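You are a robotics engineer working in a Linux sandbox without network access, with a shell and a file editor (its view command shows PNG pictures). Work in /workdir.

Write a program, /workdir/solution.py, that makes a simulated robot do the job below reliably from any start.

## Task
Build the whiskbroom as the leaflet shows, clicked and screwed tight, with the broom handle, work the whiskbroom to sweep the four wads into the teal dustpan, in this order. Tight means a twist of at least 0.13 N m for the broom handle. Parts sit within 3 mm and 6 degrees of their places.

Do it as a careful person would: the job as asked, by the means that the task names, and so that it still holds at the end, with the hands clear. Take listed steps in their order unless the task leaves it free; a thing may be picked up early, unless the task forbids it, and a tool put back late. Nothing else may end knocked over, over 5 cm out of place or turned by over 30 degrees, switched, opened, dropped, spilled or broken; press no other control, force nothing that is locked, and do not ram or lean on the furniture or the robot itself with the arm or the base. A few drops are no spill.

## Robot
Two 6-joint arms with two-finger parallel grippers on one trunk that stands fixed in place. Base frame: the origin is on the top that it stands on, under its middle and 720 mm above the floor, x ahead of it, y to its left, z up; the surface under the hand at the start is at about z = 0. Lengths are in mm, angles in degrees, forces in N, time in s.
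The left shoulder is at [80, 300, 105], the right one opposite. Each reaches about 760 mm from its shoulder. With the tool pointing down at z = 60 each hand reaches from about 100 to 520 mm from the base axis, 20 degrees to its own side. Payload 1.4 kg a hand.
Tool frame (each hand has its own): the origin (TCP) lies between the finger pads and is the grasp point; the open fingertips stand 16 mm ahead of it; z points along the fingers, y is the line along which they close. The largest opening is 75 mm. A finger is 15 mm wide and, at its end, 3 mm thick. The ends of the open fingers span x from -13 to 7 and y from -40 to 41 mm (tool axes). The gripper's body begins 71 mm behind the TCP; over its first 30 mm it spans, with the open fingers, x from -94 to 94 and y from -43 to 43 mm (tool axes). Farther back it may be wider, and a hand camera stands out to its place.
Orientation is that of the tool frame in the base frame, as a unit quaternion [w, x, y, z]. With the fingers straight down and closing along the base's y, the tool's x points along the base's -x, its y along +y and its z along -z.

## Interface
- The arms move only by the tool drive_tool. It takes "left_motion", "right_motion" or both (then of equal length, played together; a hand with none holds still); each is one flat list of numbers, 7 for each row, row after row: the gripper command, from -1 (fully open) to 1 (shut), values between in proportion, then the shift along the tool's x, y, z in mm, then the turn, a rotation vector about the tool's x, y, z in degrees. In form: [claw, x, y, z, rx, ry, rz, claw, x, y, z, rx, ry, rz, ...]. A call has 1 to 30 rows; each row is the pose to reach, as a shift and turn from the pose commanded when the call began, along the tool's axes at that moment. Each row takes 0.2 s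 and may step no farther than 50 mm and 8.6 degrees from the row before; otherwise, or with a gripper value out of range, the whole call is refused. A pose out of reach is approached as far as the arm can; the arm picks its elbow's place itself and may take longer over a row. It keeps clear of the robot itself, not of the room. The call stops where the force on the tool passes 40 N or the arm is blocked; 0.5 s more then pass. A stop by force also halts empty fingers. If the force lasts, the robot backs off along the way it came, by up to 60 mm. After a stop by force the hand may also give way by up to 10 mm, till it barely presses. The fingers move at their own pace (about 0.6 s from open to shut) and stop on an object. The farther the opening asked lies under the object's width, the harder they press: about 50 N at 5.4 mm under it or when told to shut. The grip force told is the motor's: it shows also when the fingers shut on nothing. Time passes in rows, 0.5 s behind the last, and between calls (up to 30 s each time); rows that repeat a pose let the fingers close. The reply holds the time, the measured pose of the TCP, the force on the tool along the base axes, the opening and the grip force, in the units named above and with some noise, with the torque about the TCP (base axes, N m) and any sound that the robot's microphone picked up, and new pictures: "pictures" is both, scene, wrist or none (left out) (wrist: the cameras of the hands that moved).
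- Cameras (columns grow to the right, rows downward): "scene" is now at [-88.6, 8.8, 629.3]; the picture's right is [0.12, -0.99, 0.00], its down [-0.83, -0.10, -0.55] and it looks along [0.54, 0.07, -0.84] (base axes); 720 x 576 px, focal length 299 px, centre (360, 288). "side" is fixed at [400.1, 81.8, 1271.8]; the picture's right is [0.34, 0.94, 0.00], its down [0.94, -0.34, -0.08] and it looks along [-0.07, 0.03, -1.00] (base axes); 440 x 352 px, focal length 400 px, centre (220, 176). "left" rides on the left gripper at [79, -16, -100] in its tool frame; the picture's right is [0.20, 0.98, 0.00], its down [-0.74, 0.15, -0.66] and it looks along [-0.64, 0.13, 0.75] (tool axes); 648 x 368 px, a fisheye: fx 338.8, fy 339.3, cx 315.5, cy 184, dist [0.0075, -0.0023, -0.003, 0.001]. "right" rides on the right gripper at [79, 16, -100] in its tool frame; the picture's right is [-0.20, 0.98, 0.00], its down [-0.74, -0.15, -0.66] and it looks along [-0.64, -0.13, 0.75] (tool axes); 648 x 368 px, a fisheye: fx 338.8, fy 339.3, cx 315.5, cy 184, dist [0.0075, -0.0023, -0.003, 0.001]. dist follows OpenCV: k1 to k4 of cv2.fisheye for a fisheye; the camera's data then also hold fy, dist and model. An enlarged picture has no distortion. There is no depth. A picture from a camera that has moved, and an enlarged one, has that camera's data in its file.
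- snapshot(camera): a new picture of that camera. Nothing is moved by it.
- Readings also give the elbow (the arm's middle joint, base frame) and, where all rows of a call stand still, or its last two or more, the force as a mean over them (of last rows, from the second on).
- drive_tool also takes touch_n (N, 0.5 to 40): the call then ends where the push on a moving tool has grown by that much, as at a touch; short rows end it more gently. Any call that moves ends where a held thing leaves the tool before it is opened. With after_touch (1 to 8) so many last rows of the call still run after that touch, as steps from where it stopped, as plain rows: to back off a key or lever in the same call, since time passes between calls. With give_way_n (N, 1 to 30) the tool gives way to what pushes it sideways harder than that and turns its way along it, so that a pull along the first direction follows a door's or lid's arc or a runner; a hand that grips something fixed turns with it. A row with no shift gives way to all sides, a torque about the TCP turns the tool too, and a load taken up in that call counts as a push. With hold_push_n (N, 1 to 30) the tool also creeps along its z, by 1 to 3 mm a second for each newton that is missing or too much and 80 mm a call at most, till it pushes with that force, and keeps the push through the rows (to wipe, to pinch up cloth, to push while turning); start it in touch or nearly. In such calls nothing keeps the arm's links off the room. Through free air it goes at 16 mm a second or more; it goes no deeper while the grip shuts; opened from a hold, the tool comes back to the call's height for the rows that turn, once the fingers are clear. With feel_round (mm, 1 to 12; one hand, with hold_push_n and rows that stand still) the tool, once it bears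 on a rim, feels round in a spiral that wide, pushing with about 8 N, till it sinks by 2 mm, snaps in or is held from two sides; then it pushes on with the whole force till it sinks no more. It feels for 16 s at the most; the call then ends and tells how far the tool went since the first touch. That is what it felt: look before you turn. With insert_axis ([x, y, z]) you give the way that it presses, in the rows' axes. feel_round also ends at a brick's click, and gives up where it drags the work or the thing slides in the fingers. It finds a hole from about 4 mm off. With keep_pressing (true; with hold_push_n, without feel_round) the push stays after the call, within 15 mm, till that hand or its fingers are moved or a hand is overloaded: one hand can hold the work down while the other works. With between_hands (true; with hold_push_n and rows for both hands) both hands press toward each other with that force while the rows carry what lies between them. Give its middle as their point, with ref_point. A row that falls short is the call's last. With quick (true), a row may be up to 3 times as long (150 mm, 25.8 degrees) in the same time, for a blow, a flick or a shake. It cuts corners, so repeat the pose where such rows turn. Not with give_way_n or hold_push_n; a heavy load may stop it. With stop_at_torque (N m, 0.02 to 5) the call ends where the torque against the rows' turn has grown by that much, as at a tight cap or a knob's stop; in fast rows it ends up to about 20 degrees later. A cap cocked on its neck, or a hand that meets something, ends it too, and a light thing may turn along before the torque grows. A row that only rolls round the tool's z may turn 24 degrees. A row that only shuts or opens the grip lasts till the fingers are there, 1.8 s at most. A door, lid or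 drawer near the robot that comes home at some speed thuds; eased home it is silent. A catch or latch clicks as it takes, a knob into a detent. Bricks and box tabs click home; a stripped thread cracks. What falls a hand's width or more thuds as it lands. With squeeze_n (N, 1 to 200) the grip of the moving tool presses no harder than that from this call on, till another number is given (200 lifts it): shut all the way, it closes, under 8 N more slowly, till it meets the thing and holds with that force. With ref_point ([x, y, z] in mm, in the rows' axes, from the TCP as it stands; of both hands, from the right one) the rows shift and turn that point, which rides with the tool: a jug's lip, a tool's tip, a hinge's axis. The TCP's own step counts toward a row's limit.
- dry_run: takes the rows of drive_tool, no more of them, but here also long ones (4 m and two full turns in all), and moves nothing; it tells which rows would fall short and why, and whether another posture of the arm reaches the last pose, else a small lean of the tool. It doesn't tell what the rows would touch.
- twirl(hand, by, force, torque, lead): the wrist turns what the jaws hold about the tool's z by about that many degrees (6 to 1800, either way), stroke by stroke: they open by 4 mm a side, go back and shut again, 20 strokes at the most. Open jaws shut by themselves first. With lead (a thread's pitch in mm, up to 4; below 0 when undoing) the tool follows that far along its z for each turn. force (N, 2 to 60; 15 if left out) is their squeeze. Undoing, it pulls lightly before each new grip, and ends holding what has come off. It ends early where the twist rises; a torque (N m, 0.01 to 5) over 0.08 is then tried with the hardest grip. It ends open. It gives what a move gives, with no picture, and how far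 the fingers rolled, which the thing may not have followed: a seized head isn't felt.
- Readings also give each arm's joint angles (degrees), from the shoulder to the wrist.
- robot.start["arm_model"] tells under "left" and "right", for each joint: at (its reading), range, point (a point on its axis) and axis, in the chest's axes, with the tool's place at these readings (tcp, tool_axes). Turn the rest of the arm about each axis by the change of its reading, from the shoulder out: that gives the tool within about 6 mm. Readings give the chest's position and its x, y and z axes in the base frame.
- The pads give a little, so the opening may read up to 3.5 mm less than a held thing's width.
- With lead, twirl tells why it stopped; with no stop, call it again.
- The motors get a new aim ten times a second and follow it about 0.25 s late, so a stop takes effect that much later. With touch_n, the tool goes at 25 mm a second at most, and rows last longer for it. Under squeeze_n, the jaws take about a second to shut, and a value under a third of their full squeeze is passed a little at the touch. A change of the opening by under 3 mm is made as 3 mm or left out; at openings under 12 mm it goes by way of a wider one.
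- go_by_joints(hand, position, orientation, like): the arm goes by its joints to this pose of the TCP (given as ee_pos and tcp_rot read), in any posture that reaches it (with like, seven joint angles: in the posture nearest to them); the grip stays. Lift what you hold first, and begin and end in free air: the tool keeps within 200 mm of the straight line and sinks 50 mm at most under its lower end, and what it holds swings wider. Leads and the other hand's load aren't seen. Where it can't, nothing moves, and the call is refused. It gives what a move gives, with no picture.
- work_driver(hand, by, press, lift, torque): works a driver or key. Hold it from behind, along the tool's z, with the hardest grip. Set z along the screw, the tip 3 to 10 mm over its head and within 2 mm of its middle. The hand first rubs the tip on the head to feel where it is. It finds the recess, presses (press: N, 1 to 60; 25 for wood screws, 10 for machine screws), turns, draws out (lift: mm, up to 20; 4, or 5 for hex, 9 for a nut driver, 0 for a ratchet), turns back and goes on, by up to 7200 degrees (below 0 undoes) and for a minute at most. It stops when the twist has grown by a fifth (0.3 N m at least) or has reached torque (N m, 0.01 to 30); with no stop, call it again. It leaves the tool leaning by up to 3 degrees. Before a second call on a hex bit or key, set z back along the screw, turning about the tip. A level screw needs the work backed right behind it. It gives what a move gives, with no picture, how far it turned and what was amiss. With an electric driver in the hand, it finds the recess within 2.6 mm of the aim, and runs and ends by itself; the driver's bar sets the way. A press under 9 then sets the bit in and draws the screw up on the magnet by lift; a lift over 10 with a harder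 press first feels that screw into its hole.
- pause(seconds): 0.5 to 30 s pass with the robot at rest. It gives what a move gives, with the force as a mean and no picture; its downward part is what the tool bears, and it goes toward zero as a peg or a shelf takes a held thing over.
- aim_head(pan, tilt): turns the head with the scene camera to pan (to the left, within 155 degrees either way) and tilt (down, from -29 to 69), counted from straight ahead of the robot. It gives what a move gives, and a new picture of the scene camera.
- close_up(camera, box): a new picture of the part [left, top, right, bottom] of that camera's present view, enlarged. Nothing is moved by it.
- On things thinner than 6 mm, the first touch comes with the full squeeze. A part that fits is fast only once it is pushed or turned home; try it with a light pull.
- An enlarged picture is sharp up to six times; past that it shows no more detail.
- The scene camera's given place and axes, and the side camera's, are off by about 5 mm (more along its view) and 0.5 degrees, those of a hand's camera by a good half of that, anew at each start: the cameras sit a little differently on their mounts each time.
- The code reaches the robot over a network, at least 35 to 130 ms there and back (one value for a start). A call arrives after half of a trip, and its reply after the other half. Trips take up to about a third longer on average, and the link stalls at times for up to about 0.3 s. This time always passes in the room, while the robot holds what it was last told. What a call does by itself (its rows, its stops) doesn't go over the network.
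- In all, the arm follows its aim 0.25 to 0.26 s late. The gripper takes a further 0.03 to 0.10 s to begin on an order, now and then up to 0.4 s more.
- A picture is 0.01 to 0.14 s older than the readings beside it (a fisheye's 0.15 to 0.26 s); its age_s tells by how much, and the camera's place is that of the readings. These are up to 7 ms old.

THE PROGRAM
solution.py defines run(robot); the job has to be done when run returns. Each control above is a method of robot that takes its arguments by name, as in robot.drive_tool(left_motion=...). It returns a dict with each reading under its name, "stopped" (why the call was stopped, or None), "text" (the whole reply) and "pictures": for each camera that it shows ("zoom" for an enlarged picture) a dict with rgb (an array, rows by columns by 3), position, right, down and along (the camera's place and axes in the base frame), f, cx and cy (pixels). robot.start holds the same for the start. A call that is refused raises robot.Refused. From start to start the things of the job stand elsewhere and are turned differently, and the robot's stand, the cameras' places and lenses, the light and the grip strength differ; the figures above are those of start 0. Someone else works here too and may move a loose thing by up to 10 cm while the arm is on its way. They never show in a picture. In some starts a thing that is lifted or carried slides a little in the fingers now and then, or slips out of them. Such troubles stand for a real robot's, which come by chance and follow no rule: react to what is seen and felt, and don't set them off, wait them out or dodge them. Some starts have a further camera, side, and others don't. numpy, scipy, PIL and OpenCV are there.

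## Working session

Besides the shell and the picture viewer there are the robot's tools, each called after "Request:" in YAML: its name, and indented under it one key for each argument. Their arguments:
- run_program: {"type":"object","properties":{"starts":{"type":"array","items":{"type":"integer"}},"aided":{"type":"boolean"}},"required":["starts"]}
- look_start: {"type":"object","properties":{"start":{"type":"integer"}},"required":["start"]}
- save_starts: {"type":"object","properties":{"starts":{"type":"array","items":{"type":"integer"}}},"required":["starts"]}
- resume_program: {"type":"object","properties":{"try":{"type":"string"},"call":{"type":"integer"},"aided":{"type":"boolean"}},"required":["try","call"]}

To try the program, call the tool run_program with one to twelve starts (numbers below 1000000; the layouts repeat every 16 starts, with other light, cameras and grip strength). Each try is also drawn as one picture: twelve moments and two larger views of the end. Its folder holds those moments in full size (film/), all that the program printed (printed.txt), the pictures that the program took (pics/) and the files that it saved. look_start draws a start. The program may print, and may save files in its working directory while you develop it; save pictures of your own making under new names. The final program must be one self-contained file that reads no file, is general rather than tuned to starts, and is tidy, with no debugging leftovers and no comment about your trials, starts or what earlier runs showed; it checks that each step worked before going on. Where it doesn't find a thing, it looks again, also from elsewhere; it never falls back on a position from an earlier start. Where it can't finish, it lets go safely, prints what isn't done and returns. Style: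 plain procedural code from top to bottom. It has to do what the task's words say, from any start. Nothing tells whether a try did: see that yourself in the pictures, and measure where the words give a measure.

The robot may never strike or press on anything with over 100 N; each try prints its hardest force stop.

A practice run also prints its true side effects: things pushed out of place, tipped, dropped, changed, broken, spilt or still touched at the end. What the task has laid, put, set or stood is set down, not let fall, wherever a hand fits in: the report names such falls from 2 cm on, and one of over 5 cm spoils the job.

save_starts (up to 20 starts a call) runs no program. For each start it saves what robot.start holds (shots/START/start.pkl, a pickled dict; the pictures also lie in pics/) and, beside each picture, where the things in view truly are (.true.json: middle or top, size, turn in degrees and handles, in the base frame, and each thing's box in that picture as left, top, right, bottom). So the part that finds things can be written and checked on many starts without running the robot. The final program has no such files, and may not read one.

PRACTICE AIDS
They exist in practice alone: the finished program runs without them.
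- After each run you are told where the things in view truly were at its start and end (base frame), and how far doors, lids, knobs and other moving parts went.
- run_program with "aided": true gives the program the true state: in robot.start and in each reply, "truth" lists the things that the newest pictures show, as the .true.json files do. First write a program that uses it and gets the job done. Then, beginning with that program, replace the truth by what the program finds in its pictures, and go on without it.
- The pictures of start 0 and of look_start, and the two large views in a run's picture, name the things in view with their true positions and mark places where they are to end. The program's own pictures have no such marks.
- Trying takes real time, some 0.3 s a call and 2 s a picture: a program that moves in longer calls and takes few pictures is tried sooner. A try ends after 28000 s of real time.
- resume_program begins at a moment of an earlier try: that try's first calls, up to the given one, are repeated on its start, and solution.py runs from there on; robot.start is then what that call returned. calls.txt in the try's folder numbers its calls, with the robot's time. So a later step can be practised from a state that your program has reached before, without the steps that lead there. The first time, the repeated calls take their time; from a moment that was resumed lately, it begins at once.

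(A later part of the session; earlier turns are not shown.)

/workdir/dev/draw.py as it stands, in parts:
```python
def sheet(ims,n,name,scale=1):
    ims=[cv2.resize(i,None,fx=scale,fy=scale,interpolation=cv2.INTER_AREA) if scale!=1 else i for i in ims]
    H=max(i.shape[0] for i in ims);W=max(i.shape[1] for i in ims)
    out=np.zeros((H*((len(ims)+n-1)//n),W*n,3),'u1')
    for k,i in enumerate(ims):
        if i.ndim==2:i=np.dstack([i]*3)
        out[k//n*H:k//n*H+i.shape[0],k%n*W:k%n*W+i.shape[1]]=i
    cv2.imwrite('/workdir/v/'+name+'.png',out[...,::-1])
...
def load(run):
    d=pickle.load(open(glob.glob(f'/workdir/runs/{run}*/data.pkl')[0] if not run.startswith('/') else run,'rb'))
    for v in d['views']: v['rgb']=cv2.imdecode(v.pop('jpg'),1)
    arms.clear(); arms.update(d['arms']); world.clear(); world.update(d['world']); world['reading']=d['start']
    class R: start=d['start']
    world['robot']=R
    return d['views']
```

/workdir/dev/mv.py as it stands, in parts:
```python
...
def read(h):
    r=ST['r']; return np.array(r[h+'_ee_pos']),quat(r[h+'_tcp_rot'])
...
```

```bash
cd /workdir && cat src/40_see.py
```

```text
# ---------------------------------------------------------------- pictures


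def call(control, **arguments):
    """Use one of the robot's controls and keep its readings."""
    reply = getattr(world["robot"], control)(**arguments)
    if "left_ee_pos" in reply:
        world["reading"] = reply
    return reply


def take_picture(hand, target=None, radius=0.0):
    """An enlarged picture by a hand's camera of a ball round the target, or a wide one."""
    arm = arms[hand]
    state = arm_state(hand)
    tool = tool_in_state(hand, state, arm["calibration"])
    camera = tool @ camera_mount(hand, arm["calibration"])
    window = [60, 0, 570, 200]
    if target is not None:
        lens = world["robot"].start["pictures"][hand]
        seen = carry(inverse(camera), target)
        off_axis = math.atan2(length(seen[:2]), seen[2])
        u, v = unit(seen[:2]) * off_axis * lens["f"] + (lens["cx"], lens["cy"])
        height, width = lens["rgb"].shape[:2]
        half = np.clip(math.atan2(radius, length(seen)) * lens["f"] + max(0, 8 - v), 40, 300)
        u, v = np.clip(u, half, width - half), np.clip(v, 8, height - 8)
        tall = min(half, v, height - v)
        window = [int(round(x)) for x in (u - half, v - tall, u + half, v + tall)]
    shot = call("close_up", camera=hand, box=window)["pictures"]["zoom"]
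    view = {"hand": hand, "state": state, "camera": camera, "opening": opening(hand), "rgb": shot["rgb"],
            "f": shot["f"], "centre": np.array([shot["cx"], shot["cy"]]),
            "size": np.array(shot["rgb"].shape[1::-1])}
    view["log"] = np.log(cv2.GaussianBlur(shot["rgb"].astype(np.float32), (0, 0), 0.8) + 20)
    return view


def project(view, points, camera=None):
    seen = carry(inverse(view["camera"] if camera is None else camera), points)
    return seen[..., :2] / np.maximum(seen[..., 2:], 1e-3) * view["f"] + view["centre"]


def rays_through(view, pixels):
    return unit(np.c_[(pixels - view["centre"]) / view["f"], np.ones(len(pixels))] @ view["camera"][:3, :3].T)


def in_picture(view, pixels, border=0):
    return ((pixels > border) & (pixels < view["size"] - border)).all(-1)


def sample(image, pixels):
    """The image's values at pixels given in an array of any shape."""
    flat = pixels.reshape(-1, 2) - 0.5
    grid = np.zeros((len(flat) // 1000 + 1, 1000, 2), np.float32)
    grid.reshape(-1, 2)[:len(flat)] = flat
    values = cv2.remap(image, grid[..., 0], grid[..., 1], cv2.INTER_LINEAR, borderMode=cv2.BORDER_REPLICATE)
    return values.reshape((-1,) + image.shape[2:])[:len(flat)].reshape(pixels.shape[:-1] + image.shape[2:])


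def own_gripper(view):
    """The solids of the gripper that carries the view's camera."""
    mount = camera_mount(view["hand"], arms[view["hand"]]["calibration"])
    return placed_planes(gripper_shape(view["opening"]), view["camera"] @ inverse(mount))


def find_edges(view, lines, screens, reach, thin=False, spacing=14):
    """Look up to reach pixels to both sides of lines in space for an edge or a thin bright line.

    Gives for each find the point on its line, the pixel found and the direction of the
    search, and the number of places that were tried.
    """
    eye = view["camera"][:3, 3]
    spans = lines[:, 1] - lines[:, 0]
    in_pixels = (np.linalg.norm(np.cross(spans, unit(lines.mean(1) - eye)), axis=1) * view["f"]
                 / np.linalg.norm(lines.mean(1) - eye, axis=1))
    counts = np.clip(in_pixels / spacing, 1, 80).astype(int)
    which = np.repeat(np.arange(len(lines)), counts)
    part = np.concatenate([(np.arange(n) + 0.5) / n for n in counts])
    points = lines[which, 0] + spans[which] * part[:, None]
    pixels = project(view, points)
    keep = in_picture(view, pixels, 8) & (in_pixels[which] > 2)
    keep[keep] = ~hidden(screens, eye, points[keep])
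    which, points, pixels = which[keep], points[keep], pixels[keep]
    if not len(points):
        return points, pixels, pixels, 0
    along = unit(project(view, points + 0.5 * unit(spans[which])) - pixels)
    across = along[:, ::-1] * (1, -1)
    wide = 1 + int(thin and view["f"] > 600) + int(thin and view["f"] > 1200)
    steps = np.arange(-reach - 3 * wide, reach + 3.01 * wide, 0.5)
    strip = along * np.minimum(spacing / 2, 0.35 * in_pixels[which])[:, None]
    profile = sample(view["log"], pixels[:, None, None] + across[:, None, None] * steps[:, None, None]
                     + strip[:, None, None] * np.linspace(-1, 1, 9)[:, None]).mean(2)
    middle = np.arange(6 * wide, len(steps) - 6 * wide)
    if thin:
        grey = profile.mean(2)
        strength = grey[:, middle] - np.maximum(grey[:, middle - 5 * wide], grey[:, middle + 5 * wide])
    else:
        strength = np.linalg.norm(profile[:, middle + 2] - profile[:, middle - 2], axis=2)
    steps = steps[middle]
    best = np.clip((strength * (1 - 0.4 * (steps / reach) ** 2)).argmax(1), 1, len(steps) - 2)
    before, peak, after = (strength[np.arange(len(best)), best + i] for i in (-1, 0, 1))
    found = steps[best] + 0.5 * np.clip(0.5 * (before - after) / np.minimum(before - 2 * peak + after, -1e-9), -1, 1)
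    good = (peak >= before) & (peak >= after) & ((0.012 < peak) & (peak < 0.15) if thin else peak > 0.06)
    return points[good], (pixels + across * found[:, None])[good], across[good], len(points)


def robust_fit(misfit, size, scale, prior):
    """Gauss-Newton from zero with Cauchy weights: the solution, its misfit and its information."""
    x = np.zeros(size)
    for _ in range(4):
        error, held = misfit(x), prior(x)
        slopes = np.array([(misfit(x + d) - error) / 0.01 for d in np.eye(size) * 0.01]).T
        stiff = np.array([(prior(x + d) - held) / 0.01 for d in np.eye(size) * 0.01]).T
        weighted = slopes.T / (1 + (error / scale) ** 2)
        information = weighted @ slopes
        x = x - np.linalg.solve(information + stiff.T @ stiff, weighted @ error + stiff.T @ held)
    return x, misfit(x), information


# ---------------------------------------------------------------- finding the kit

def warmth(view):
    """How much redder than blue each pixel is than the grey gripper, and whether it is free of the gripper."""
    smooth = cv2.GaussianBlur(view["rgb"].astype(np.float32), (0, 0), 1.5) + 4
    warm = np.log(smooth[..., 0] / smooth[..., 2])
    pixels = np.mgrid[4:view["size"][0]:8, 4:view["size"][1]:8].T.astype(float)
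    eye = view["camera"][:3, 3]
    covered = hidden(own_gripper(view), eye, eye + 400 * rays_through(view, pixels.reshape(-1, 2)))
    free = cv2.resize((~covered).reshape(pixels.shape[:2]).astype(np.float32), tuple(view["size"]))
    return np.dstack([warm - np.median(warm[free < 0.1]), free])


def colour_costs(view, changes):
    """How badly the colours of the kit and the table fit the picture if its camera is nudged in these ways."""
    bodies = ([(MAT, 0.0), (box(190, 400, -10, 0, x=-110), 0.65), (BAR[0], 1.1)]
              + [(body, 0.7) for body in POSTS + HOLDER_BLOCKS]
              + [(box(6, 10, HOLDER_TOP, 84, x, y), 0.9) for x, y in HOLDERS]
              + [(box(9, 12, 84, 106, x, y), 0.0) for x, y in HOLDERS])
    if "warmth" not in view:
        view["warmth"] = warmth(view)
    eye, axes = view["camera"][:3, 3], view["camera"][:3, :3]
    rays = rays_through(view, np.mgrid[-60:view["size"][0] + 60:6, -60:view["size"][1] + 60:6].T.reshape(-1, 2))
    depth, which = np.full(len(rays), 800.0), np.full(len(rays), -1)
    for i, (body, _) in enumerate(bodies):
        enter, leave = ray_span(body["planes"], eye, rays)
        nearer = (enter < leave) & (enter > 0) & (enter < depth)
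        depth[nearer], which[nearer] = enter[nearer], i
    keep = np.random.default_rng(0).random(len(rays)) < np.select([which > 1, which >= 0], [0.4, 0.1], 0)
    points, expected = (rays * depth[:, None])[keep], np.array([colour for _, colour in bodies])[which[keep]]
    costs = []
    for batch in np.array_split(changes, len(changes) // 200 + 1):
        seen = (points - batch[:, None, :3]) @ np.array([turn(change[3:])[:3, :3] @ axes for change in batch])
        pixels = seen[..., :2] / np.maximum(seen[..., 2:], 1) * view["f"] + view["centre"]
        values = sample(view["warmth"], pixels)
        weight = values[..., 1] * in_picture(view, pixels)
        costs.append(((weight * np.minimum(np.abs(values[..., 0] - expected), 0.4)).sum(1) + 12) / (weight.sum(1) + 40))
    return np.concatenate(costs)


def rough_fix(view, doubt):
    """Bring the view's camera near its true pose by colours; doubt is the covariance of its error."""
    chance = np.random.default_rng(0)
    for count in (3000, 1000, 600, 400, 400, 400):
        changes = chance.multivariate_normal(np.zeros(6), doubt, count)
        best = changes[np.argsort(colour_costs(view, changes))[:24]]
        view["camera"] = nudged(view["camera"], best[:8].mean(0))
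        doubt = 1.3 * np.cov(best.T) + 0.05 * doubt


def fine_fix(view, reaches, doubt):
    """Fit the view's camera pose to the lines of the mat and the bar.

    doubt is how far the pose may be off beforehand. Gives the share of the expected
    lines that were found, and the information that the picture holds about the pose.
    """
    expected = view["camera"]
    stiffness = 1 / np.repeat(doubt, 3)
    edges = MAT_LINES if world["bar covered"] else np.vstack([MAT_LINES, BAR_LINES])
    for reach in reaches:
        screens = all_solids() + own_gripper(view)
        finds = [find_edges(view, GRID_LINES, screens, reach, thin=True), find_edges(view, edges, screens, reach)]
        points, pixels, across = (np.vstack([find[i] for find in finds]) for i in range(3))
        if len(points) < 20:
            view["camera"] = expected
            return 0.0, None
        camera = view["camera"]
        change, error, information = robust_fit(
            lambda x: ((project(view, points, nudged(camera, x)) - pixels) * across).sum(1), 6, reach / 4,
            lambda x: stiffness * change_between(expected, nudged(camera, x)))
        view["camera"] = nudged(camera, change)
    return (np.abs(error) < reach / 3).sum() / (finds[0][3] + finds[1][3]), information


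def fix_on_kit(view):
    """Calibrate the view's arm further by this picture; tells whether the kit was found in it."""
    hand = view["hand"]
    known = len(arms[hand]["fixes"])
    expected, doubt = expected_camera(hand, view["state"])
    view["camera"] = expected
    if max(np.diag(doubt) / np.repeat([2.5, 0.5], 3) ** 2) > 1:
        rough_fix(view, 1.5 * doubt)
    share, information = fine_fix(view, (12, 9, 6, 4, 3, 2) if known < 4 else (8, 5, 3, 2), (8, 2))
    if not known and share > 0.3:
        squares = np.array([(x, y, 0, 0, 0, 0) for x in (-50, 0, 50) for y in (-100, -50, 0, 50, 100)])
        view["camera"] = nudged(view["camera"], squares[colour_costs(view, squares).argmin()])
        share, information = fine_fix(view, (6, 4, 3, 2), (8, 2))
    view["share"] = share
    if share > 0.5:
        spread = np.linalg.inv(information + 1e-4 * np.eye(6)) + np.diag(np.repeat([0.35, 0.08], 3) ** 2)
        surprise = change_between(expected, view["camera"])
        if surprise @ np.linalg.solve(doubt + spread, surprise) < 70:
            arms[hand]["fixes"].append((view["state"], view["camera"], np.linalg.cholesky(np.linalg.inv(spread)).T))
            recalibrate(hand)
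            return True
    view["camera"] = expected
    return False
```

```bash
cd /workdir && cat src/50_move.py src/60_start.py
```

```text
# ---------------------------------------------------------------- keeping clear


def put_thing(name, shape, pose=np.eye(4)):
    """Note where a thing stands, so that the arms keep clear of it."""
    world["things"][name] = {"shape": shape, "pose": pose, "planes": placed_planes(shape, pose)}


def all_solids(but=()):
    return [planes for name, thing in world["things"].items() if name not in but for planes in thing["planes"]]


def skin(shape, spacing):
    """Points along all edges of a shape and across its faces."""
    points = []
    for body in shape:
        corners = body["corners"]
        for a, b, c in corners[ConvexHull(corners).simplices]:
            n = int(max(length(b - a), length(c - a), length(c - b)) / spacing * 1.5) + 1
            points += [a + ((b - a) * i + (c - a) * j) / n for i in range(n + 1) for j in range(n + 1 - i)]
    points = np.array(points)
    return np.vstack([body["corners"] for body in shape]
                     + [points[np.unique(np.floor(points / spacing), axis=0, return_index=True)[1]]])


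def balls(points, radius):
    return np.c_[points, np.full(len(points), radius)]


FINGER_SKIN = skin(finger_shape(0, 1), 9)
HAND_BALLS = np.vstack([balls([(x, y, -77) for x in (-79, -55, -30, -8) for y in (-32, -11, 11, 32)], 14),
                        balls([(-72, 0, -95)], 22), balls([(-44, 0, z) for z in (-105, -125, -145, -170)], 32)])
LINK_BALLS = ((0, balls([(0, 0, z) for z in (-80, -40, 0)], 55)),
              (1, balls([(0, 0, z) for z in range(0, 265, 44)], 48)),
              (2, np.vstack([balls([(-60, 0, z) for z in range(35, 246, 35)], 45), balls([(-35, 0, -5)], 70)])),
              (3, balls([(0, 0, 37)], 42)))


def robot_balls(hand, joints, width):
    """Balls that fill the arm, the gripper and what it holds; those of the arm's foot come first."""
    arm = arms[hand]
    poses = links(hand, joints + arm["calibration"][OFFSET])
    base = base_pose(arm["calibration"])
    finger = FINGER_SKIN + (0, width / 2, 0)
    camera = carry(camera_mount(hand, arm["calibration"]), (0, 0, -10))
    on_tool = np.vstack([balls([camera], 21), balls(np.linspace(camera, (-44, 0, -113), 7)[1:5], 11), HAND_BALLS,
                         balls(finger, 0), balls(finger * (1, -1, 1), 0), arm["load"]])
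    return np.vstack([np.c_[carry(base @ poses[link], group[:, :3]), group[:, 3]]
                      for link, group in LINK_BALLS + ((6, on_tool),)])


def clearance_test(hand, but=(), width=None):
    """A function that tells how far the arm stays from everything at given joint angles."""
    solids = all_solids(but)
    planes, firsts = np.vstack(solids), np.cumsum([0] + [len(planes) for planes in solids[:-1]])
    width = opening(hand) if width is None else width
    other = robot_balls(OTHER[hand], read_joints(OTHER[hand]), opening(OTHER[hand]))
    other = np.vstack([other[other[:, 3] > 0], other[other[:, 3] == 0][::12] + (0, 0, 0, 8)])
    foot, arm_count = 10, sum(len(group) for _, group in LINK_BALLS)

    def gap_between(a, b):
        return (cdist(a[:, :3], b[:, :3]) - a[:, 3:] - b[:, 3]).min()

    def clearance(joints):
        own = robot_balls(hand, joints, width)
        free = own[foot:]
        gaps = np.maximum.reduceat(free[:, :3] @ planes[:, :3].T + planes[:, 3], firsts, axis=1)
        return min((gaps.min(1) - free[:, 3]).min(), gap_between(own, other) - 10,
                   gap_between(own[arm_count:], own[:foot]) - 5,
                   gap_between(own[arm_count:arm_count + 1], own[foot:arm_count]) + 15)

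    return clearance


# ---------------------------------------------------------------- moving


def play(hand, aims, **options):
    """Send joint aims as rows; gives the reason if the robot stopped early."""
    arm = arms[hand]
    for first in range(0, len(aims), 30):
        back = inverse(links(hand, arm["aim"])[-1])
        rows = []
        for aim in aims[first:first + 30]:
            step = back @ links(hand, aim)[-1]
            rows += [arm["claw"], *step[:3, 3], *turn_vector(step)]
        reply = call("drive_tool", **{hand + "_motion": [float(x) for x in rows]}, pictures="none", **options)
        arm["aim"] = aim
        if reply["stopped"]:
            arm["aim"] = read_joints(hand)
            return reply["stopped"]
    return None


def stride(hand, a, b):
    """How many rows at full speed lie between two sets of joint angles."""
    change = change_between(links(hand, a)[-1], links(hand, b)[-1])
    return max(length(change[:3]) / 44, length(change[3:]) / 7.6, np.abs(a - b).max() / 9)


def timed(hand, corners, speed):
    """Joint aims, one for each row, that ease along a path at a share of the full speed."""
    fine = [corners[0]]
    for a, b in zip(corners, corners[1:]):
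        fine += list(np.linspace(a, b, int(np.abs(a - b).max() / 3) + 2)[1:])
    way = np.cumsum([0] + [stride(hand, a, b) + 1e-9 for a, b in zip(fine, fine[1:])]) / speed
    for count in range(1, 1000):
        steps = np.minimum(1, 0.4 * np.minimum(np.arange(count) + 1, count - np.arange(count) - 0.3))
        if steps.sum() >= way[-1]:
            break
    marks = np.cumsum(steps) / steps.sum() * way[-1]
    return list(np.array([np.interp(marks, way, column) for column in np.array(fine).T]).T)


def find_path(hand, goal, margin, but=()):
    """Corners of a path to the goal's joint angles that keeps a margin except near its ends, or None."""
    clearance = clearance_test(hand, but)
    ends = (read_joints(hand), goal)
    end_gaps = [clearance(end) - 1.5 for end in ends]

    def is_clear(a, b):
        way, part = max(length((b - a) * JOINT_LEVER), 1), 0.0
        while True:
            joints = a + (b - a) * min(part, 1)
            gap = clearance(joints)
            if gap < min(margin, *(end_gap + 0.04 * length((joints - end) * JOINT_LEVER)
                                   for end, end_gap in zip(ends, end_gaps))):
                return False
            if part >= 1:
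                return True
            part += max(0.8 * gap, 8) / way

    if end_gaps[1] < -2:
        return None
    if is_clear(*ends):
        return list(ends)
    chance = np.random.default_rng(0)
    trees = [[[end]] for end in ends]
    for attempt in range(700):
        tree, other = trees[attempt % 2], trees[1 - attempt % 2]
        path = tree[chance.integers(len(tree))]
        step = chance.normal(size=6) * chance.uniform(1, 12) * (1, 1, 1, 1, 1.5, 2.5)
        via = path[-1] + step + chance.uniform(-12, 0) * np.array([0, 1, 0, chance.uniform(-1, 0.5), 0, 0])
        via = np.clip(via, JOINT_RANGE[:, 0] + 2.5, JOINT_RANGE[:, 1] - 2.5)
        if joint_room(via) < 2 or not is_clear(path[-1], via):
            continue
        tree.append(path + [via])
        nearest = min(other, key=lambda path: length((path[-1] - via) * JOINT_LEVER))
        for meeting in (nearest, other[chance.integers(len(other))]):
            if is_clear(via, meeting[-1]):
                corners = (tree[-1] + meeting[::-1])[::1 - 2 * (attempt % 2)]
                short = [0]
                while short[-1] < len(corners) - 1:
                    short.append(next(i for i in range(len(corners) - 1, short[-1], -1)
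                                      if i == short[-1] + 1 or is_clear(corners[short[-1]], corners[i])))
                return [corners[i] for i in short]
    return None


def travel(hand, goal, but=(), speed=1.0):
    """Take the arm through free air to the goal's joint angles."""
    corners = find_path(hand, goal, world["margin"], but) or find_path(hand, goal, world["margin"] / 3, but)
    if corners is None:
        raise Trouble(f"the {hand} arm found no clear way")
    aims = timed(hand, [arms[hand]["aim"]] + corners[1:], speed)
    stopped = play(hand, aims + [goal])
    if stopped:
        raise Trouble(f"the {hand} arm was stopped on its way: {stopped}")


def joints_along(hand, poses):
    joints = [joints_for(hand, pose, spare=0.8) for pose in poses]
    if any(step is None for step in joints):
        raise Trouble(f"the {hand} arm does not reach that far")
    return joints


def poses_between(a, b, step):
    change = change_between(a, b)
    count = int(max(length(change[:3]) / step, length(change[3:]) / min(6, step))) + 1
    return [nudged(a, change * (i + 1) / count) for i in range(count)]


def follow(hand, poses, **options):
    """Lead the tool through poses, one for each row, pulling each joint ahead by its friction."""
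    joints = np.array([read_joints(hand)] + joints_along(hand, poses))
    aims = joints[1:] + FRICTION_LAG * np.clip(np.diff(joints, axis=0) / 0.06, -1, 1)
    return play(hand, list(aims), **options)


def glide(hand, goal, step=8.0, **options):
    """Move the tool in a straight line, by about step mm a row."""
    return follow(hand, poses_between(tool_now(hand), goal, step), **options)


def settle(hand, goal, point=(0, 0, 0), within=0.6, tries=7):
    """Creep up on a pose until a point that rides with the tool is where it should be.

    Height counts less than the place seen from above. Gives the distance that is left.
    """
    arm = arms[hand]
    for attempt in range(tries + 1):
        now = tool_now(hand)
        miss = length((carry(now, point) - carry(goal, point)) * (1, 1, 0.5))
        if attempt == tries or (miss < within and length(change_between(now, goal)[3:]) < 1.5 * within):
            return miss
        joints, _, pull = arm_state(hand)
        error = joints_along(hand, [goal])[0] - arm["calibration"][PLAY] * pull - joints
        aim = arm["aim"] + error * (0.9 if miss > 2 else 0.65)
        aim = joints + error + np.clip(aim - joints - error, -2.2 * FRICTION_LAG, 2.2 * FRICTION_LAG)
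        play(hand, list(np.linspace(arm["aim"], aim, 4)[1:]) + [aim])


def set_jaws(hand, width, squeeze=200):
    """Open or shut the fingers with the arm at rest."""
    arms[hand]["claw"] = float(np.clip(1 - width / 37.5, -1, 1))
    play(hand, [arms[hand]["aim"]], squeeze_n=squeeze)


def hold(hand, name, in_tool):
    """Note that a thing now rides in the hand at this pose."""
    shape = world["things"].pop(name)["shape"]
    arms[hand]["held"] = {"name": name, "shape": shape, "pose": in_tool}
    arms[hand]["load"] = balls(carry(in_tool, skin(shape, 9)), 0)


def let_go(hand, width):
    """Open the fingers and note where the held thing was left."""
    held = arms[hand].pop("held")
    put_thing(held["name"], held["shape"], tool_now(hand) @ held["pose"])
    arms[hand]["load"] = np.zeros((0, 4))
    set_jaws(hand, width)


# ---------------------------------------------------------------- looking


def look_at(hand, target, radius, distance, toward=None, slack=25.0, but=(), apart=()):
    """Bring the hand's camera to a clear view of a ball round the target and take its picture.

    toward is the wanted direction of the view; apart lists directions to keep away from.
    """
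    arm = arms[hand]
    target = np.asarray(target, float)
    mount = camera_mount(hand, arm["calibration"])
    clearance = clearance_test(hand)
    screens = all_solids(but)
    here = read_joints(hand)
    chance = np.random.default_rng(len(arm["fixes"]))
    probes = target + np.vstack([circle(0.5 * radius, 0, 5), (0, 0, 0)])
    options = []
    for attempt in range(2500):
        if len(options) >= 30 or (attempt > 1000 and options):
            break
        wanted = -UP if toward is None else unit(toward)
        direction = unit(wanted + chance.normal(size=3) * np.radians(slack) * 0.6 * (1 + attempt / 1500))
        far = distance * chance.uniform(0.9, 1.2 + attempt / 2500)
        in_camera = unit([chance.uniform(-0.5, 0.5), chance.uniform(-0.45, -0.15), 1])
        camera = frame(target - far * direction, direction, chance.normal(size=3)) @ inverse(frame((0, 0, 0), in_camera, (1, 0, 0)))
        joints = joints_for(hand, camera @ inverse(mount), spare=3)
        if joints is None or any(angle_between(direction, other) < 30 for other in apart):
            continue
        if clearance(joints) < world["margin"] + 3:
            continue
        fingers = placed_planes(gripper_shape(opening(hand)), camera @ inverse(mount))
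        covered = hidden(screens + fingers, camera[:3, 3], probes).mean()
        options.append((angle_between(direction, wanted) / slack + 3 * far / distance + 8 * covered
                        + np.abs(joints - here).max() / 90, attempt, joints))
    for _, _, joints in sorted(options)[:4]:
        if find_path(hand, joints, world["margin"]) is not None:
            travel(hand, joints)
            rest(hand)
            return take_picture(hand, target, radius)
    raise Trouble(f"the {hand} camera found no place to look from")


def rest(hand):
    """Wait until the arm has stopped swinging."""
    for _ in range(3):
        before = read_pose(hand)
        call("pause", seconds=0.5)
        if length(change_between(before, read_pose(hand)) * (1, 1, 1, 3, 3, 3)) < 0.8:
            break


# ---------------------------------------------------------------- getting ready


def begin(robot):
    """Set up what is known of the arms and the room before anything is seen."""
    world.clear()
    world.update({"robot": robot, "reading": robot.start, "things": {}, "margin": 12.0, "bar covered": False})
    for hand in SIDE:
        lens = robot.start["pictures"][hand]
        camera = shift(lens["position"])
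        camera[:3, :3] = np.array([lens["right"], lens["down"], lens["along"]]).T
        left, _, right = np.linalg.svd(camera[:3, :3])
        camera[:3, :3] = left @ right
        calibration = CALIBRATION_GUESS.copy()
        calibration[:2] = -415, -30
        arms[hand] = {"calibration": calibration, "aim": read_joints(hand), "claw": -1.0, "fixes": [],
                      "doubt": np.diag(CALIBRATION_DOUBT ** 2), "first": read_joints(hand),
                      "mount": inverse(read_pose(hand)) @ camera, "load": np.zeros((0, 4))}
    put_thing("table", [block((-900, 900), (-900, 1200), (-50, 0))])
    put_thing("mat", [MAT])
    put_thing("jig", POSTS + BAR)
    put_thing("holders", HOLDER_BLOCKS)
    for i, (x, y) in enumerate(HOLDERS):
        put_thing(f"tuft {i + 1}", TUFT, shift(x, y, MAT_TOP))


# Joint angles from which each hand's camera sees the mat and the jig, well above everything.
SURVEY = {"left": [(40, -3, 87, 79, 92, 24), (51, 29, 53, 81, 99, 64), (12, -5, 109, 45, 42, 56),
                   (22, 16, 80, 81, 72, -34), (65, 3, 96, 75, 120, -103), (76, -47, 135, 46, 123, -98)],
          "right": [(53, 9, 79, 78, 93, 32), (44, 31, 48, 80, 95, 80), (-11, -13, 109, 72, 36, 2),
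                    (28, 20, 74, 77, 36, -18), (73, 10, 93, 84, 125, -80), (55, -22, 110, 68, 102, -106)]}


def put_room(hand):
    """Note the fixed surroundings and the space behind the jig, which are known from the robot's foot."""
    base = base_pose(arms[hand]["calibration"])
    first = arms[hand]["first"]
    base[:3, 3] += tool_at(hand, first)[:3, 3] - carry(base, links(hand, first)[-1][:3, 3])
    put_thing("room", [block((700, 800), (-900, 1200), (0, 900)), block((-300, 800), (-600, -500), (0, 900)),
                       box(30, 30, 0, 700), box(55, 55, 0, 40), block((495, 700), (100, 340), (0, 115))], base)
    put_thing("leaflet", [solid([(x, y, z) for x, z in ((450, 0), (540, 275), (700, 0), (700, 275))
                                 for y in (-430, 110)])], base)


def find_kit(hand):
    """Look at the kit from several sides until the arm knows where it stands."""
    views, missed = [], []
    for joints in SURVEY[hand]:
        travel(hand, np.array(joints, float))
        rest(hand)
        views.append(take_picture(hand))
        if not fix_on_kit(views[-1]):
            missed.append(views[-1])
    for view in missed:
        fix_on_kit(view)
    return views


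def rise():
    """Lift both hands out from among the things."""
    for hand in SIDE:
        play(hand, timed(hand, [arms[hand]["aim"], arms[hand]["aim"] - (0, 22, 0, 0, 0, 0)], 0.7))
```

```bash
cd /workdir && cat dev/hook.py dev/ready.py dev/lib.py dev/draw.py dev/fake.py dev/e5.py dev/e4.py mk; ls runs | head -50; ls v | wc -l
```

```text
import pickle, time, traceback
_LOG=open('log.txt','w',buffering=1); VIEWS=[]; NCALL=[0]; TRUTH={}
np.set_printoptions(precision=2,suppress=True,linewidth=170)
def log(*a): print(f"[{NCALL[0]} t={world['reading']['t']:.0f} cpu={time.process_time():.0f}]",*a,file=_LOG)
_take=take_picture
def take_picture(*a,**k):
    v=_take(*a,**k); VIEWS.append(v); v['n']=NCALL[0]; v['things']={k:t['pose'] for k,t in world['things'].items()}; v['calibration']=arms[v['hand']]['calibration'].copy(); return v
_call=call
def call(control,**k):
    NCALL[0]+=1
    r=_call(control,**k)
    for t in r.get('truth') or []: TRUTH[t['name']+(str(round(t['centre'][0]/60))+str(round(t['centre'][1]/30)) if 'tuft' in t['name'] else '')]=t
    for key in r:
        if key not in world['robot'].start and 'joints allow' not in key and 'mean force' not in key and key not in('truth',): log('KEY',key,str(r[key])[:300])
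    if r.get('stopped'): log('STOP',r['stopped'][:110],[read_joints(h).round() for h in SIDE if h+'_motion' in k])
    return r
def dump():
    out=[{**{k:x for k,x in v.items() if k not in('log','rgb')},'jpg':cv2.imencode('.jpg',v['rgb'],[1,97,cv2.IMWRITE_JPEG_SAMPLING_FACTOR,cv2.IMWRITE_JPEG_SAMPLING_FACTOR_444])[1]} for v in VIEWS]
    pickle.dump({'views':out,'truth':TRUTH,'last':{k:v for k,v in world['reading'].items() if k!='pictures'},'arms':arms,'world':{k:v for k,v in world.items() if k not in('robot','reading')},'start':{k:v for k,v in world['robot'].start.items()}},open('data.pkl','wb'))
def run(robot):
    try: experiment(robot)
    except Exception: log(traceback.format_exc()); print('ERROR')
    dump()
def true_at(name):
    b=TRUTH['bristle bar']; return carry(inverse(shift(*b['centre'][:2],0)@turn_z(b['yaw']+90)),TRUTH[name]['centre'])
def ready(robot,hands=SIDE):
    begin(robot); world['margin']=25
    put_room('left'); rise()
    put_thing('loose',[block((-210,130),(-410,-110),(0,130))])
    for hand in hands:
        views=find_kit(hand); put_room(hand)
        log(hand,[round(float(v['share']),2) for v in views],len(arms[hand]['fixes']))
        travel(hand,PARKED)
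    world['margin']=12
def F(h): return np.array(world['reading'][h+'_force'])
def M(h): return np.array(world['reading'][h+'_moment'])
def text(): return world['reading']['text']
import sys,pickle,glob,json,time,os
import numpy as np
np.set_printoptions(precision=2,suppress=True,linewidth=170)
for _f in sorted(glob.glob('/workdir/src/*.py')): exec(compile(open(_f).read(),_f,'exec'))
exec(open('/workdir/dev/draw.py').read())
def sheet(ims,n,name,scale=1):
    ims=[cv2.resize(i,None,fx=scale,fy=scale,interpolation=cv2.INTER_AREA) if scale!=1 else i for i in ims]
    H=max(i.shape[0] for i in ims);W=max(i.shape[1] for i in ims)
    out=np.zeros((H*((len(ims)+n-1)//n),W*n,3),'u1')
    for k,i in enumerate(ims):
        if i.ndim==2:i=np.dstack([i]*3)
        out[k//n*H:k//n*H+i.shape[0],k%n*W:k%n*W+i.shape[1]]=i
    cv2.imwrite('/workdir/v/'+name+'.png',out[...,::-1])
def draw_lines(im,view,lines,col=(255,0,255)):
    for a,b in lines:
        z=carry(inverse(view['camera']),np.array([a,b]))[:,2]
        if z.min()<5: continue
        p=np.clip((project(view,np.array([a,b]))-0.5)*16,-1e6,1e6).astype(int)
        cv2.line(im,tuple(map(int,p[0])),tuple(map(int,p[1])),col,1,cv2.LINE_AA,4)
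    return im
def ortho(view,origin,u,v,half,s=4,grid=10,gain=1.0):
    """picture resampled on the plane origin+a*u+b*v; a to the right, b up"""
    hu,hv=half if hasattr(half,'__len__') else (half,half)
    A,B=np.meshgrid(np.arange(-hu,hu,1/s),np.arange(hv,-hv,-1/s))
    P=np.asarray(origin,float)+A[...,None]*np.asarray(u,float)+B[...,None]*np.asarray(v,float)
    px=(project(view,P)-0.5).astype('f4')
    im=cv2.remap(view['rgb'],px[...,0],px[...,1],cv2.INTER_CUBIC)
    if gain!=1: im=(255*(im/255.)**(1/gain)).astype('u1')
    if grid:
        for a in np.arange(-(hu//grid)*grid,hu,grid):
            for b in np.arange(-(hv//grid)*grid,hv,grid):
                cv2.circle(im,(int(round((a+hu)*s)),int(round((hv-b)*s))),2 if a==0 and b==0 else 1,(255,0,0) if a==0 or b==0 else (0,255,0),-1)
    return im
def revive(v):
    v['log']=np.log(cv2.GaussianBlur(v['rgb'].astype(np.float32),(0,0),0.8)+20); return v
def load(run):
    d=pickle.load(open(glob.glob(f'/workdir/runs/{run}*/data.pkl')[0] if not run.startswith('/') else run,'rb'))
    for v in d['views']: v['rgb']=cv2.imdecode(v.pop('jpg'),1)
    arms.clear(); arms.update(d['arms']); world.clear(); world.update(d['world']); world['reading']=d['start']
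    class R: start=d['start']
    world['robot']=R
    return d['views']
exec(open('/workdir/dev/lib.py').read())
from scipy.spatial.transform import Rotation as Rot
class Fake:
    def __init__(s,n):
        s.start=pickle.load(open(f'/workdir/shots/{n}/start.pkl','rb')); s.r=dict(s.start); s.cmd={}
        world['reading']=s.r
        for h in SIDE: s.cmd[h]=read_pose(h)
    def drive_tool(s,**k):
        for h in SIDE:
            if h+'_motion' in k:
                R=np.reshape(k[h+'_motion'],(-1,7)); P=[np.eye(4)]+[shift(r[1:4])@turn(r[4:]) for r in R]
                for a,b in zip(P,P[1:]):
                    c=change_between(a,b); assert length(c[:3])<50 and length(c[3:])<8.6,c
                s.cmd[h]=s.cmd[h]@P[-1]; s.r=dict(s.r); s.r[h+'_ee_pos']=s.cmd[h][:3,3]; s.r[h+'_tcp_rot']=Rot.from_matrix(s.cmd[h][:3,:3]).as_quat()[[3,0,1,2]]
                s.r['t']+=0.2*len(R)+.6; s.r[h+'_width']=(1-R[-1,0])*37.5
        return s.r
    def pause(s,seconds): s.r['t']+=seconds; return s.r
if __name__=='__main__':
    begin(Fake(8)); world['margin']=25; put_room('left'); rise()
    for hand in SIDE:
        for j in SURVEY[hand]+[PARKED]:
            t=time.time(); p=find_path(hand,np.array(j,float)); travel(hand,np.array(j,float)); print(hand,len(p),round(clearance_test(hand)(read_joints(hand))),world['reading']['t'],round(time.time()-t,2))
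def experiment(robot):
    ready(robot); h='left'
    put_thing('keep',[block((-330,40),(-140,300),(0,500))]); look_at('right',(0,0,110),60,260,(.1,1,-.4),slack=10,but=['keep']); del world['things']['keep']
    fix_on_kit(take_picture('right'))
    order=[(4,0),(5,1),(6,2),(1,3),(2,4),(3,5)]
    for (k,sl),off in zip(order,[(0,0),(1.5,0),(-1.5,0),(0,1.5),(0,-1.5),(2.5,0)]):
        name=f'tuft {k}'; P=world['things'][name]['pose']; seat=shift(0,SLOTS[sl],BAR_TOP-84.3)
        for lean in range(10,62,2):
            G=leaning((0,0,92),0,lean)@shift(0,0,-9)
            if all(joints_for(h,p@G,4) is not None for p in (P,shift(0,0,50)@P,shift(0,0,95)@seat)): break
        log(name,'lean',lean,clearance_test(h,[name],42)(joints_for(h,P@G)))
        set_jaws(h,42); travel(h,joints_for(h,shift(0,0,30)@P@G)); glide(h,P@G,5); log('settle',settle(h,P@G))
        take_picture(h,carry(P,(0,0,70)),50)['tag']='pre'
        set_jaws(h,0); log('grip',opening(h),world['reading']['left_grasp_force'],change_between(P@G,tool_now(h)))
        hold(h,name,inverse(tool_now(h))@P); I=arms[h]['held']['pose']
        glide(h,shift(0,0,48)@P@G,6)
        over=shift(*off,86.3)@seat@inverse(I)
        travel(h,joints_for(h,shift(0,0,14)@over)); glide(h,over,3); tip=I[:3,3]; log('settle',settle(h,over,tip))
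        def rec(tag):
            for hh in SIDE:
                v=take_picture(hh,(0,SLOTS[sl],112),30); v['tag']=tag; v['part']=tool_now(h)@I
        rec('over')
        for dz in (3,6,10,16):
            st=glide(h,shift(0,0,-dz)@over,1.5); log(dz,carry(tool_now(h),tip)-(0,SLOTS[sl],BAR_TOP),F(h),st)
            if st or carry(tool_now(h),tip)[2]>BAR_TOP+2-dz+4: break
        rec('in')
        if dz<16: 
            log('stuck'); glide(h,over,3); glide(h,shift(-off[0],-off[1],0)@over,1); settle(h,shift(-off[0],-off[1],0)@over,tip)
            a=tool_now(h); st=play(h,[arms[h]['aim']]*3,hold_push_n=8,feel_round=4,insert_axis=[float(x) for x in -a[2,:3]]); log(text()[:400]); arms[h]['aim']=read_joints(h)
        st=glide(h,shift(0,0,17)@seat@inverse(I),5); log('down',carry(tool_now(h),tip)-seat[:3,3],F(h),st)
        let_go(h,34); log(text()[-150:])
        glide(h,shift(0,0,25)@tool_now(h),6)
        v=take_picture('right',(0,SLOTS[sl],112),30); v['tag']='rel'
        set_jaws(h,0); top=leaning((0,SLOTS[sl],113.7),0,lean)@shift(-5,0,-15.5)
        glide(h,shift(0,0,8)@top,5); settle(h,shift(0,0,8)@top,within=1.5)
        for dz in (4,0,-4,-8,-12):
            st=glide(h,shift(0,0,dz)@top,2); log('press',dz,change_between(top,tool_now(h))[:3],F(h),st,[l for l in text().split('\n') if 'sound' in l or 'click' in l])
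            if st: break
        glide(h,shift(0,0,30)@top,6); put_thing(name,TUFT,seat)
        v=take_picture('right',(0,SLOTS[sl],112),30); v['tag']='pressed'
def experiment(robot):
    begin(robot); world['margin']=25
    put_room('left'); rise(); h='left'; rng=np.random.default_rng(0)
    poses=[leaning((-10,-40,200),0,42),leaning((-60,160,170),10,25)]
    def err(q): return change_between(read_pose(h)@shift(50,0,70),links(h,q)[-1]@shift(50,0,70))
    A=np.array([1,-1,1,-2,2,2.])
    for pose in poses:
        q0=joints_for(h,pose); travel(h,q0)
        for name,amp,prof in (('step',1.2,(1,1,0,0,0)),('ramp3',1.2,(1,1,.67,.33,0,0,0)),('small',.7,(1,1,0,0,0)),('big',2,(.6,1,1,.67,.33,0,0,0)),('slow',1.2,(1,1,.83,.67,.5,.33,.17,0,0,0)),('ring',1,(1,1,-.6,-.6,.35,.35,-.15,0,0,0)),('buzz',1,(1,-1,.9,-.8,.7,-.6,.5,-.4,0,0)),('vert',0,(1,1,.5,0,0,0))):
            out=[];J=[]
            for it in range(7):
                q=q0+rng.normal(size=6)*.25
                d=A*amp if amp else joints_for(h,shift(0,0,12)@pose)-q0
                play(h,[q+d*k for k in prof]); out.append(err(q)); J.append(q-read_joints(h))
            out=np.array(out); log(name,'mean',out.mean(0)[:3].round(1),'std',out.std(0,ddof=1)[:3].round(2),'lag',np.mean(J,0),np.std(J,0))
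#!/bin/sh
cat src/*.py dev/hook.py dev/ready.py dev/$1.py > solution.py && python3 -c "exec(open('solution.py').read().replace(\"open('log.txt','w',buffering=1)\",'None'))"
002_start0
004_start3
005_start1
006_start23
006_start7
007_start0
007_start10
007_start11
007_start3
007_start4
007_start6
007_start8
007_start9
008_start4
008_start8
008_start9
009_start1
009_start10
009_start3
010_start1
011_start1
012_start1
013_start1
014_start1
014_start8
7
```

View /workdir/start0/pics/000_scene.png

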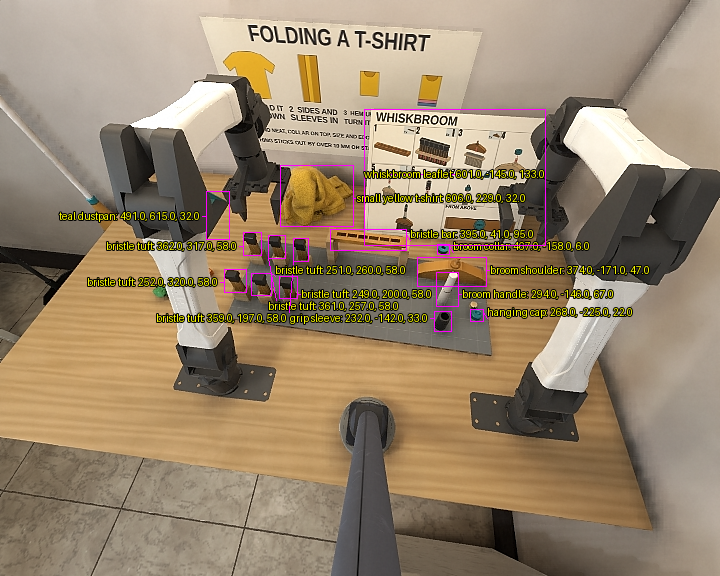

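```bash
cd /workdir && ls v runs/002_start0 runs/002_start0/pics runs/004_start3/pics | head -80; cat shots/3/pics/000_scene.true.json | python3 -c "
import json,sys
for t in json.load(sys.stdin): print(t)
" 2>/dev/null | cut -c1-260 | head -30
```

```text
runs/002_start0:
calls.txt
film
film.png
pics
printed.txt
solution.py

runs/002_start0/pics:
000_left.json
000_left.png
000_right.json
000_right.png
000_scene.json
000_scene.png
000_side.json
000_side.png
001_zoom.json
001_zoom.png
002_zoom.json
002_zoom.png
003_zoom.json
003_zoom.png
004_zoom.json
004_zoom.png
005_zoom.json
005_zoom.png
006_zoom.json
006_zoom.png
007_zoom.json
007_zoom.png
008_zoom.json
008_zoom.png

runs/004_start3/pics:
000_left.json
000_left.png
000_right.json
000_right.png
000_scene.json
000_scene.png
000_side.json
000_side.png

v:
a.png
b.png
ov0.png
ov1.png
ov2.png
ov3.png
side.png
time_s
things
```

```bash
cd /workdir && cat shots/3/pics/000_scene.true.json | cut -c1-2500; python3 -c "
exec(open('dev/lib.py').read())
ims=[cv2.imread(f'runs/002_start0/pics/00{i}_zoom.png')[...,::-1] for i in range(1,9)]
print([i.shape for i in ims])
sheet(ims,4,'a',0.5)
"
```

```text
{"time_s": 0.0, "things": [{"name": "bristle bar", "centre": [432.0, 39.0, 95.0], "size": [176.0, 30.0, 12.0], "yaw": -91.0, "tilt": 0, "foot_top_z": [89.0, 101.0], "box": [377, 271, 414, 306]}, {"name": "broom collar", "centre": [286.0, -171.0, 15.0], "size": [29.0, 29.0, 12.0], "yaw": -57.0, "tilt": 0, "foot_top_z": [9.0, 21.0], "box": [481, 289, 492, 299]}, {"name": "grip sleeve", "centre": [365.0, -240.0, 33.0], "size": [25.0, 25.0, 47.0], "yaw": 150.0, "tilt": 0, "foot_top_z": [9.0, 56.0], "box": [472, 259, 477, 277]}, {"name": "bristle tuft", "centre": [397.0, 314.0, 58.0], "size": [24.0, 18.0, 97.0], "yaw": -91.0, "tilt":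 0, "foot_top_z": [9.0, 106.0], "box": [345, 342, 358, 371]}, {"name": "bristle tuft", "centre": [396.0, 254.0, 58.0], "size": [24.0, 18.0, 97.0], "yaw": -91.0, "tilt": 0, "foot_top_z": [9.0, 106.0], "box": [360, 330, 373, 357]}, {"name": "bristle tuft", "centre": [395.0, 194.0, 58.0], "size": [24.0, 18.0, 97.0], "yaw": -91.0, "tilt": 0, "foot_top_z": [9.0, 106.0], "box": [375, 317, 387, 344]}, {"name": "bristle tuft", "centre": [288.0, 317.0, 58.0], "size": [24.0, 18.0, 97.0], "yaw": -91.0, "tilt": 0, "foot_top_z": [9.0, 106.0], "box": [386, 360, 399, 389]}, {"name": "bristle tuft", "centre": [286.0, 257.0, 58.0], "size": [24.0, 18.0, 97.0], "yaw": -91.0, "tilt": 0, "foot_top_z": [9.0, 106.0], "box": [401, 346, 414, 375]}, {"name": "bristle tuft", "centre": [285.0, 197.0, 58.0], "size": [24.0, 18.0, 97.0], "yaw": -91.0, "tilt": 0, "foot_top_z": [9.0, 106.0], "box": [415, 333, 427, 361]}, {"name": "broom shoulder", "centre": [435.0, -205.0, 23.0], "size": [166.0, 30.0, 76.0], "yaw": 94.0, "tilt": 94, "foot_top_z": [6.0, 40.0], "box": [455, 253, 468, 269]}, {"name": "broom handle", "centre": [333.0, -149.0, 67.0], "size": [21.0, 21.0, 115.0], "yaw": -91.0, "tilt": 0, "foot_top_z": [9.0, 124.0], "box": [464, 256, 474, 296]}, {"name": "hanging cap", "centre": [276.0, -287.0, 9.0], "size": [25.0, 25.0, 26.0], "yaw": -160.0, "tilt": 124, "foot_top_z": [-11.0, 29.0], "box": [503, 272, 512, 282]}, {"name": "teal dustpan", "centre": [557.0, 549.0, 32.0], "size": [260.0, 190.0, 64.0], "yaw": 97.0, "tilt": 0, "foot_top_z": [0.0, 64.0], "handles": [[566.0, 472.0, 49.0]], "box": [162, 361, 273, 467]}, {"name": "orange tissue wad", "centre": [364.0, 452.0, 13.0], "size": [36.0, 31.0, 27.0], "yaw": 167.0, "tilt": 21, "foot_top_z": [-8.0, 34.0], "box": [323, 410, 338, 425]}, {"name": "red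 tissue wad", "centre": [288.0, 438.0, 13.0], "size": [36.0,
[(576, 720, 3), (576, 720, 3), (576, 720, 3), (576, 720, 3), (576, 720, 3), (576, 720, 3), (576, 720, 3), (576, 720, 3)]
```

View /workdir/v/a.png

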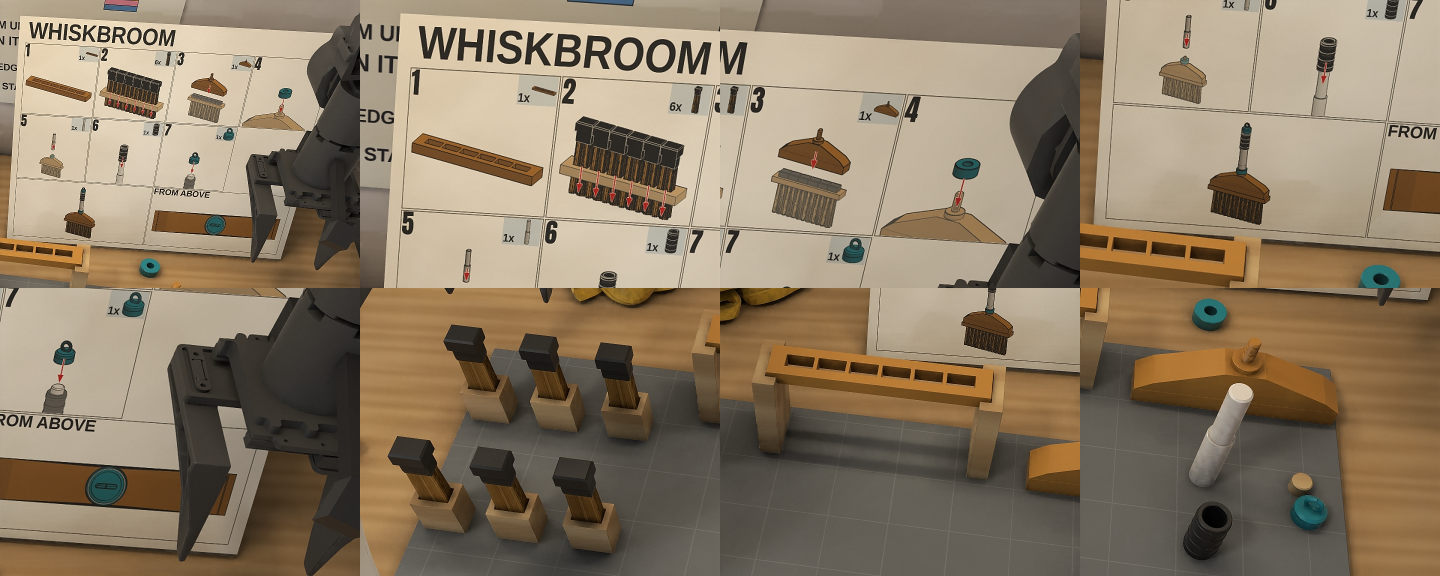

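```bash
cd /workdir && python3 -c "
exec(open('dev/lib.py').read())
ims=[]
for r in ['007_start3','007_start6']:
    V=load(r); print([(v['hand'][0],v.get('tag')) for v in V])
    ims+=[v['rgb'] for v in V if v['hand']=='right'][:6]
sheet(ims,4,'a',0.6)
"; cat runs/013_start1/log.txt | cut -c1-170 | sed -n 1,22p
```

```text
[('l', None), ('l', None), ('l', None), ('l', None), ('l', None), ('l', None), ('r', None), ('r', None), ('r', None), ('r', None), ('r', None)]
[('l', None), ('l', None), ('l', None), ('l', None), ('l', None), ('l', None), ('r', None), ('r', None), ('r', None), ('r', None), ('r', None)]
[22 t=36 cpu=5] left [0.7, 0.77, 0.82, 0.82, 0.77, 0.82] 6
[41 t=72 cpu=9] right [0.64, 0.8, 0.61, 0.67, 0.8, 0.62] 6
[46 t=84 cpu=10] tuft 4 lean 34 19.886584701119745
[54 t=96 cpu=10] settle 0.5547594792948156
[56 t=98 cpu=10] grip 23.4 52.3 [ 0.38  0.02  1.29 -0.15 -0.37  0.26]
[66 t=117 cpu=10] settle 4.116127602066606
[69 t=119 cpu=10] 3 [ 1.09 -1.43 -0.2 ] [-3.6  4.3 -3.1] None
[70 t=120 cpu=10] 6 [-1.12  0.12 -5.74] [ 5.  -5.6  3.6] None
[71 t=121 cpu=10] 10 [-0.57  1.38 -9.85] [ 4.2 -6.1  4.4] None
[72 t=123 cpu=11] 16 [ -1.17   0.5  -15.49] [ 4.9 -5.1  2.6] None
[75 t=126 cpu=11] down [-1.95  1.74 14.83] [ 4.2 -5.1  1.6] None
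[76 t=127 cpu=11] s allow a turn about the tool's z of: [50.0, -70.0]
chest position: [0.1, -0.0, 105.0]
chest axes: [[1.0, 0.0, 0.0], [0.0, 1.0, 0.0], [0.0, 0.0, 1.0]]
[82 t=134 cpu=11] press 4 [-1.84  0.28  2.43] [ 4.5 -5.6  3. ] None []
[83 t=135 cpu=11] press 0 [0.11 0.95 1.61] [-2.   0.4  1.5] None []
[84 t=136 cpu=11] press -4 [0.08 0.54 0.52] [-0.2 -2.5 12. ] None []
[85 t=138 cpu=11] press -8 [ 0.34  0.76 -0.8 ] [-4.5 -1.  15.8] None []
[86 t=140 cpu=11] press -12 [-0.12  0.84 -2.31] [-5.5  3.4 18.5] None []
[88 t=142 cpu=11] tuft 5 lean 30 19.647048008864317
[98 t=158 cpu=11] settle 0.6752576680268295
[100 t=160 cpu=11] grip 23.4 52.2 [-0.36  0.96  0.21 -0.14  0.52  0.12]
```

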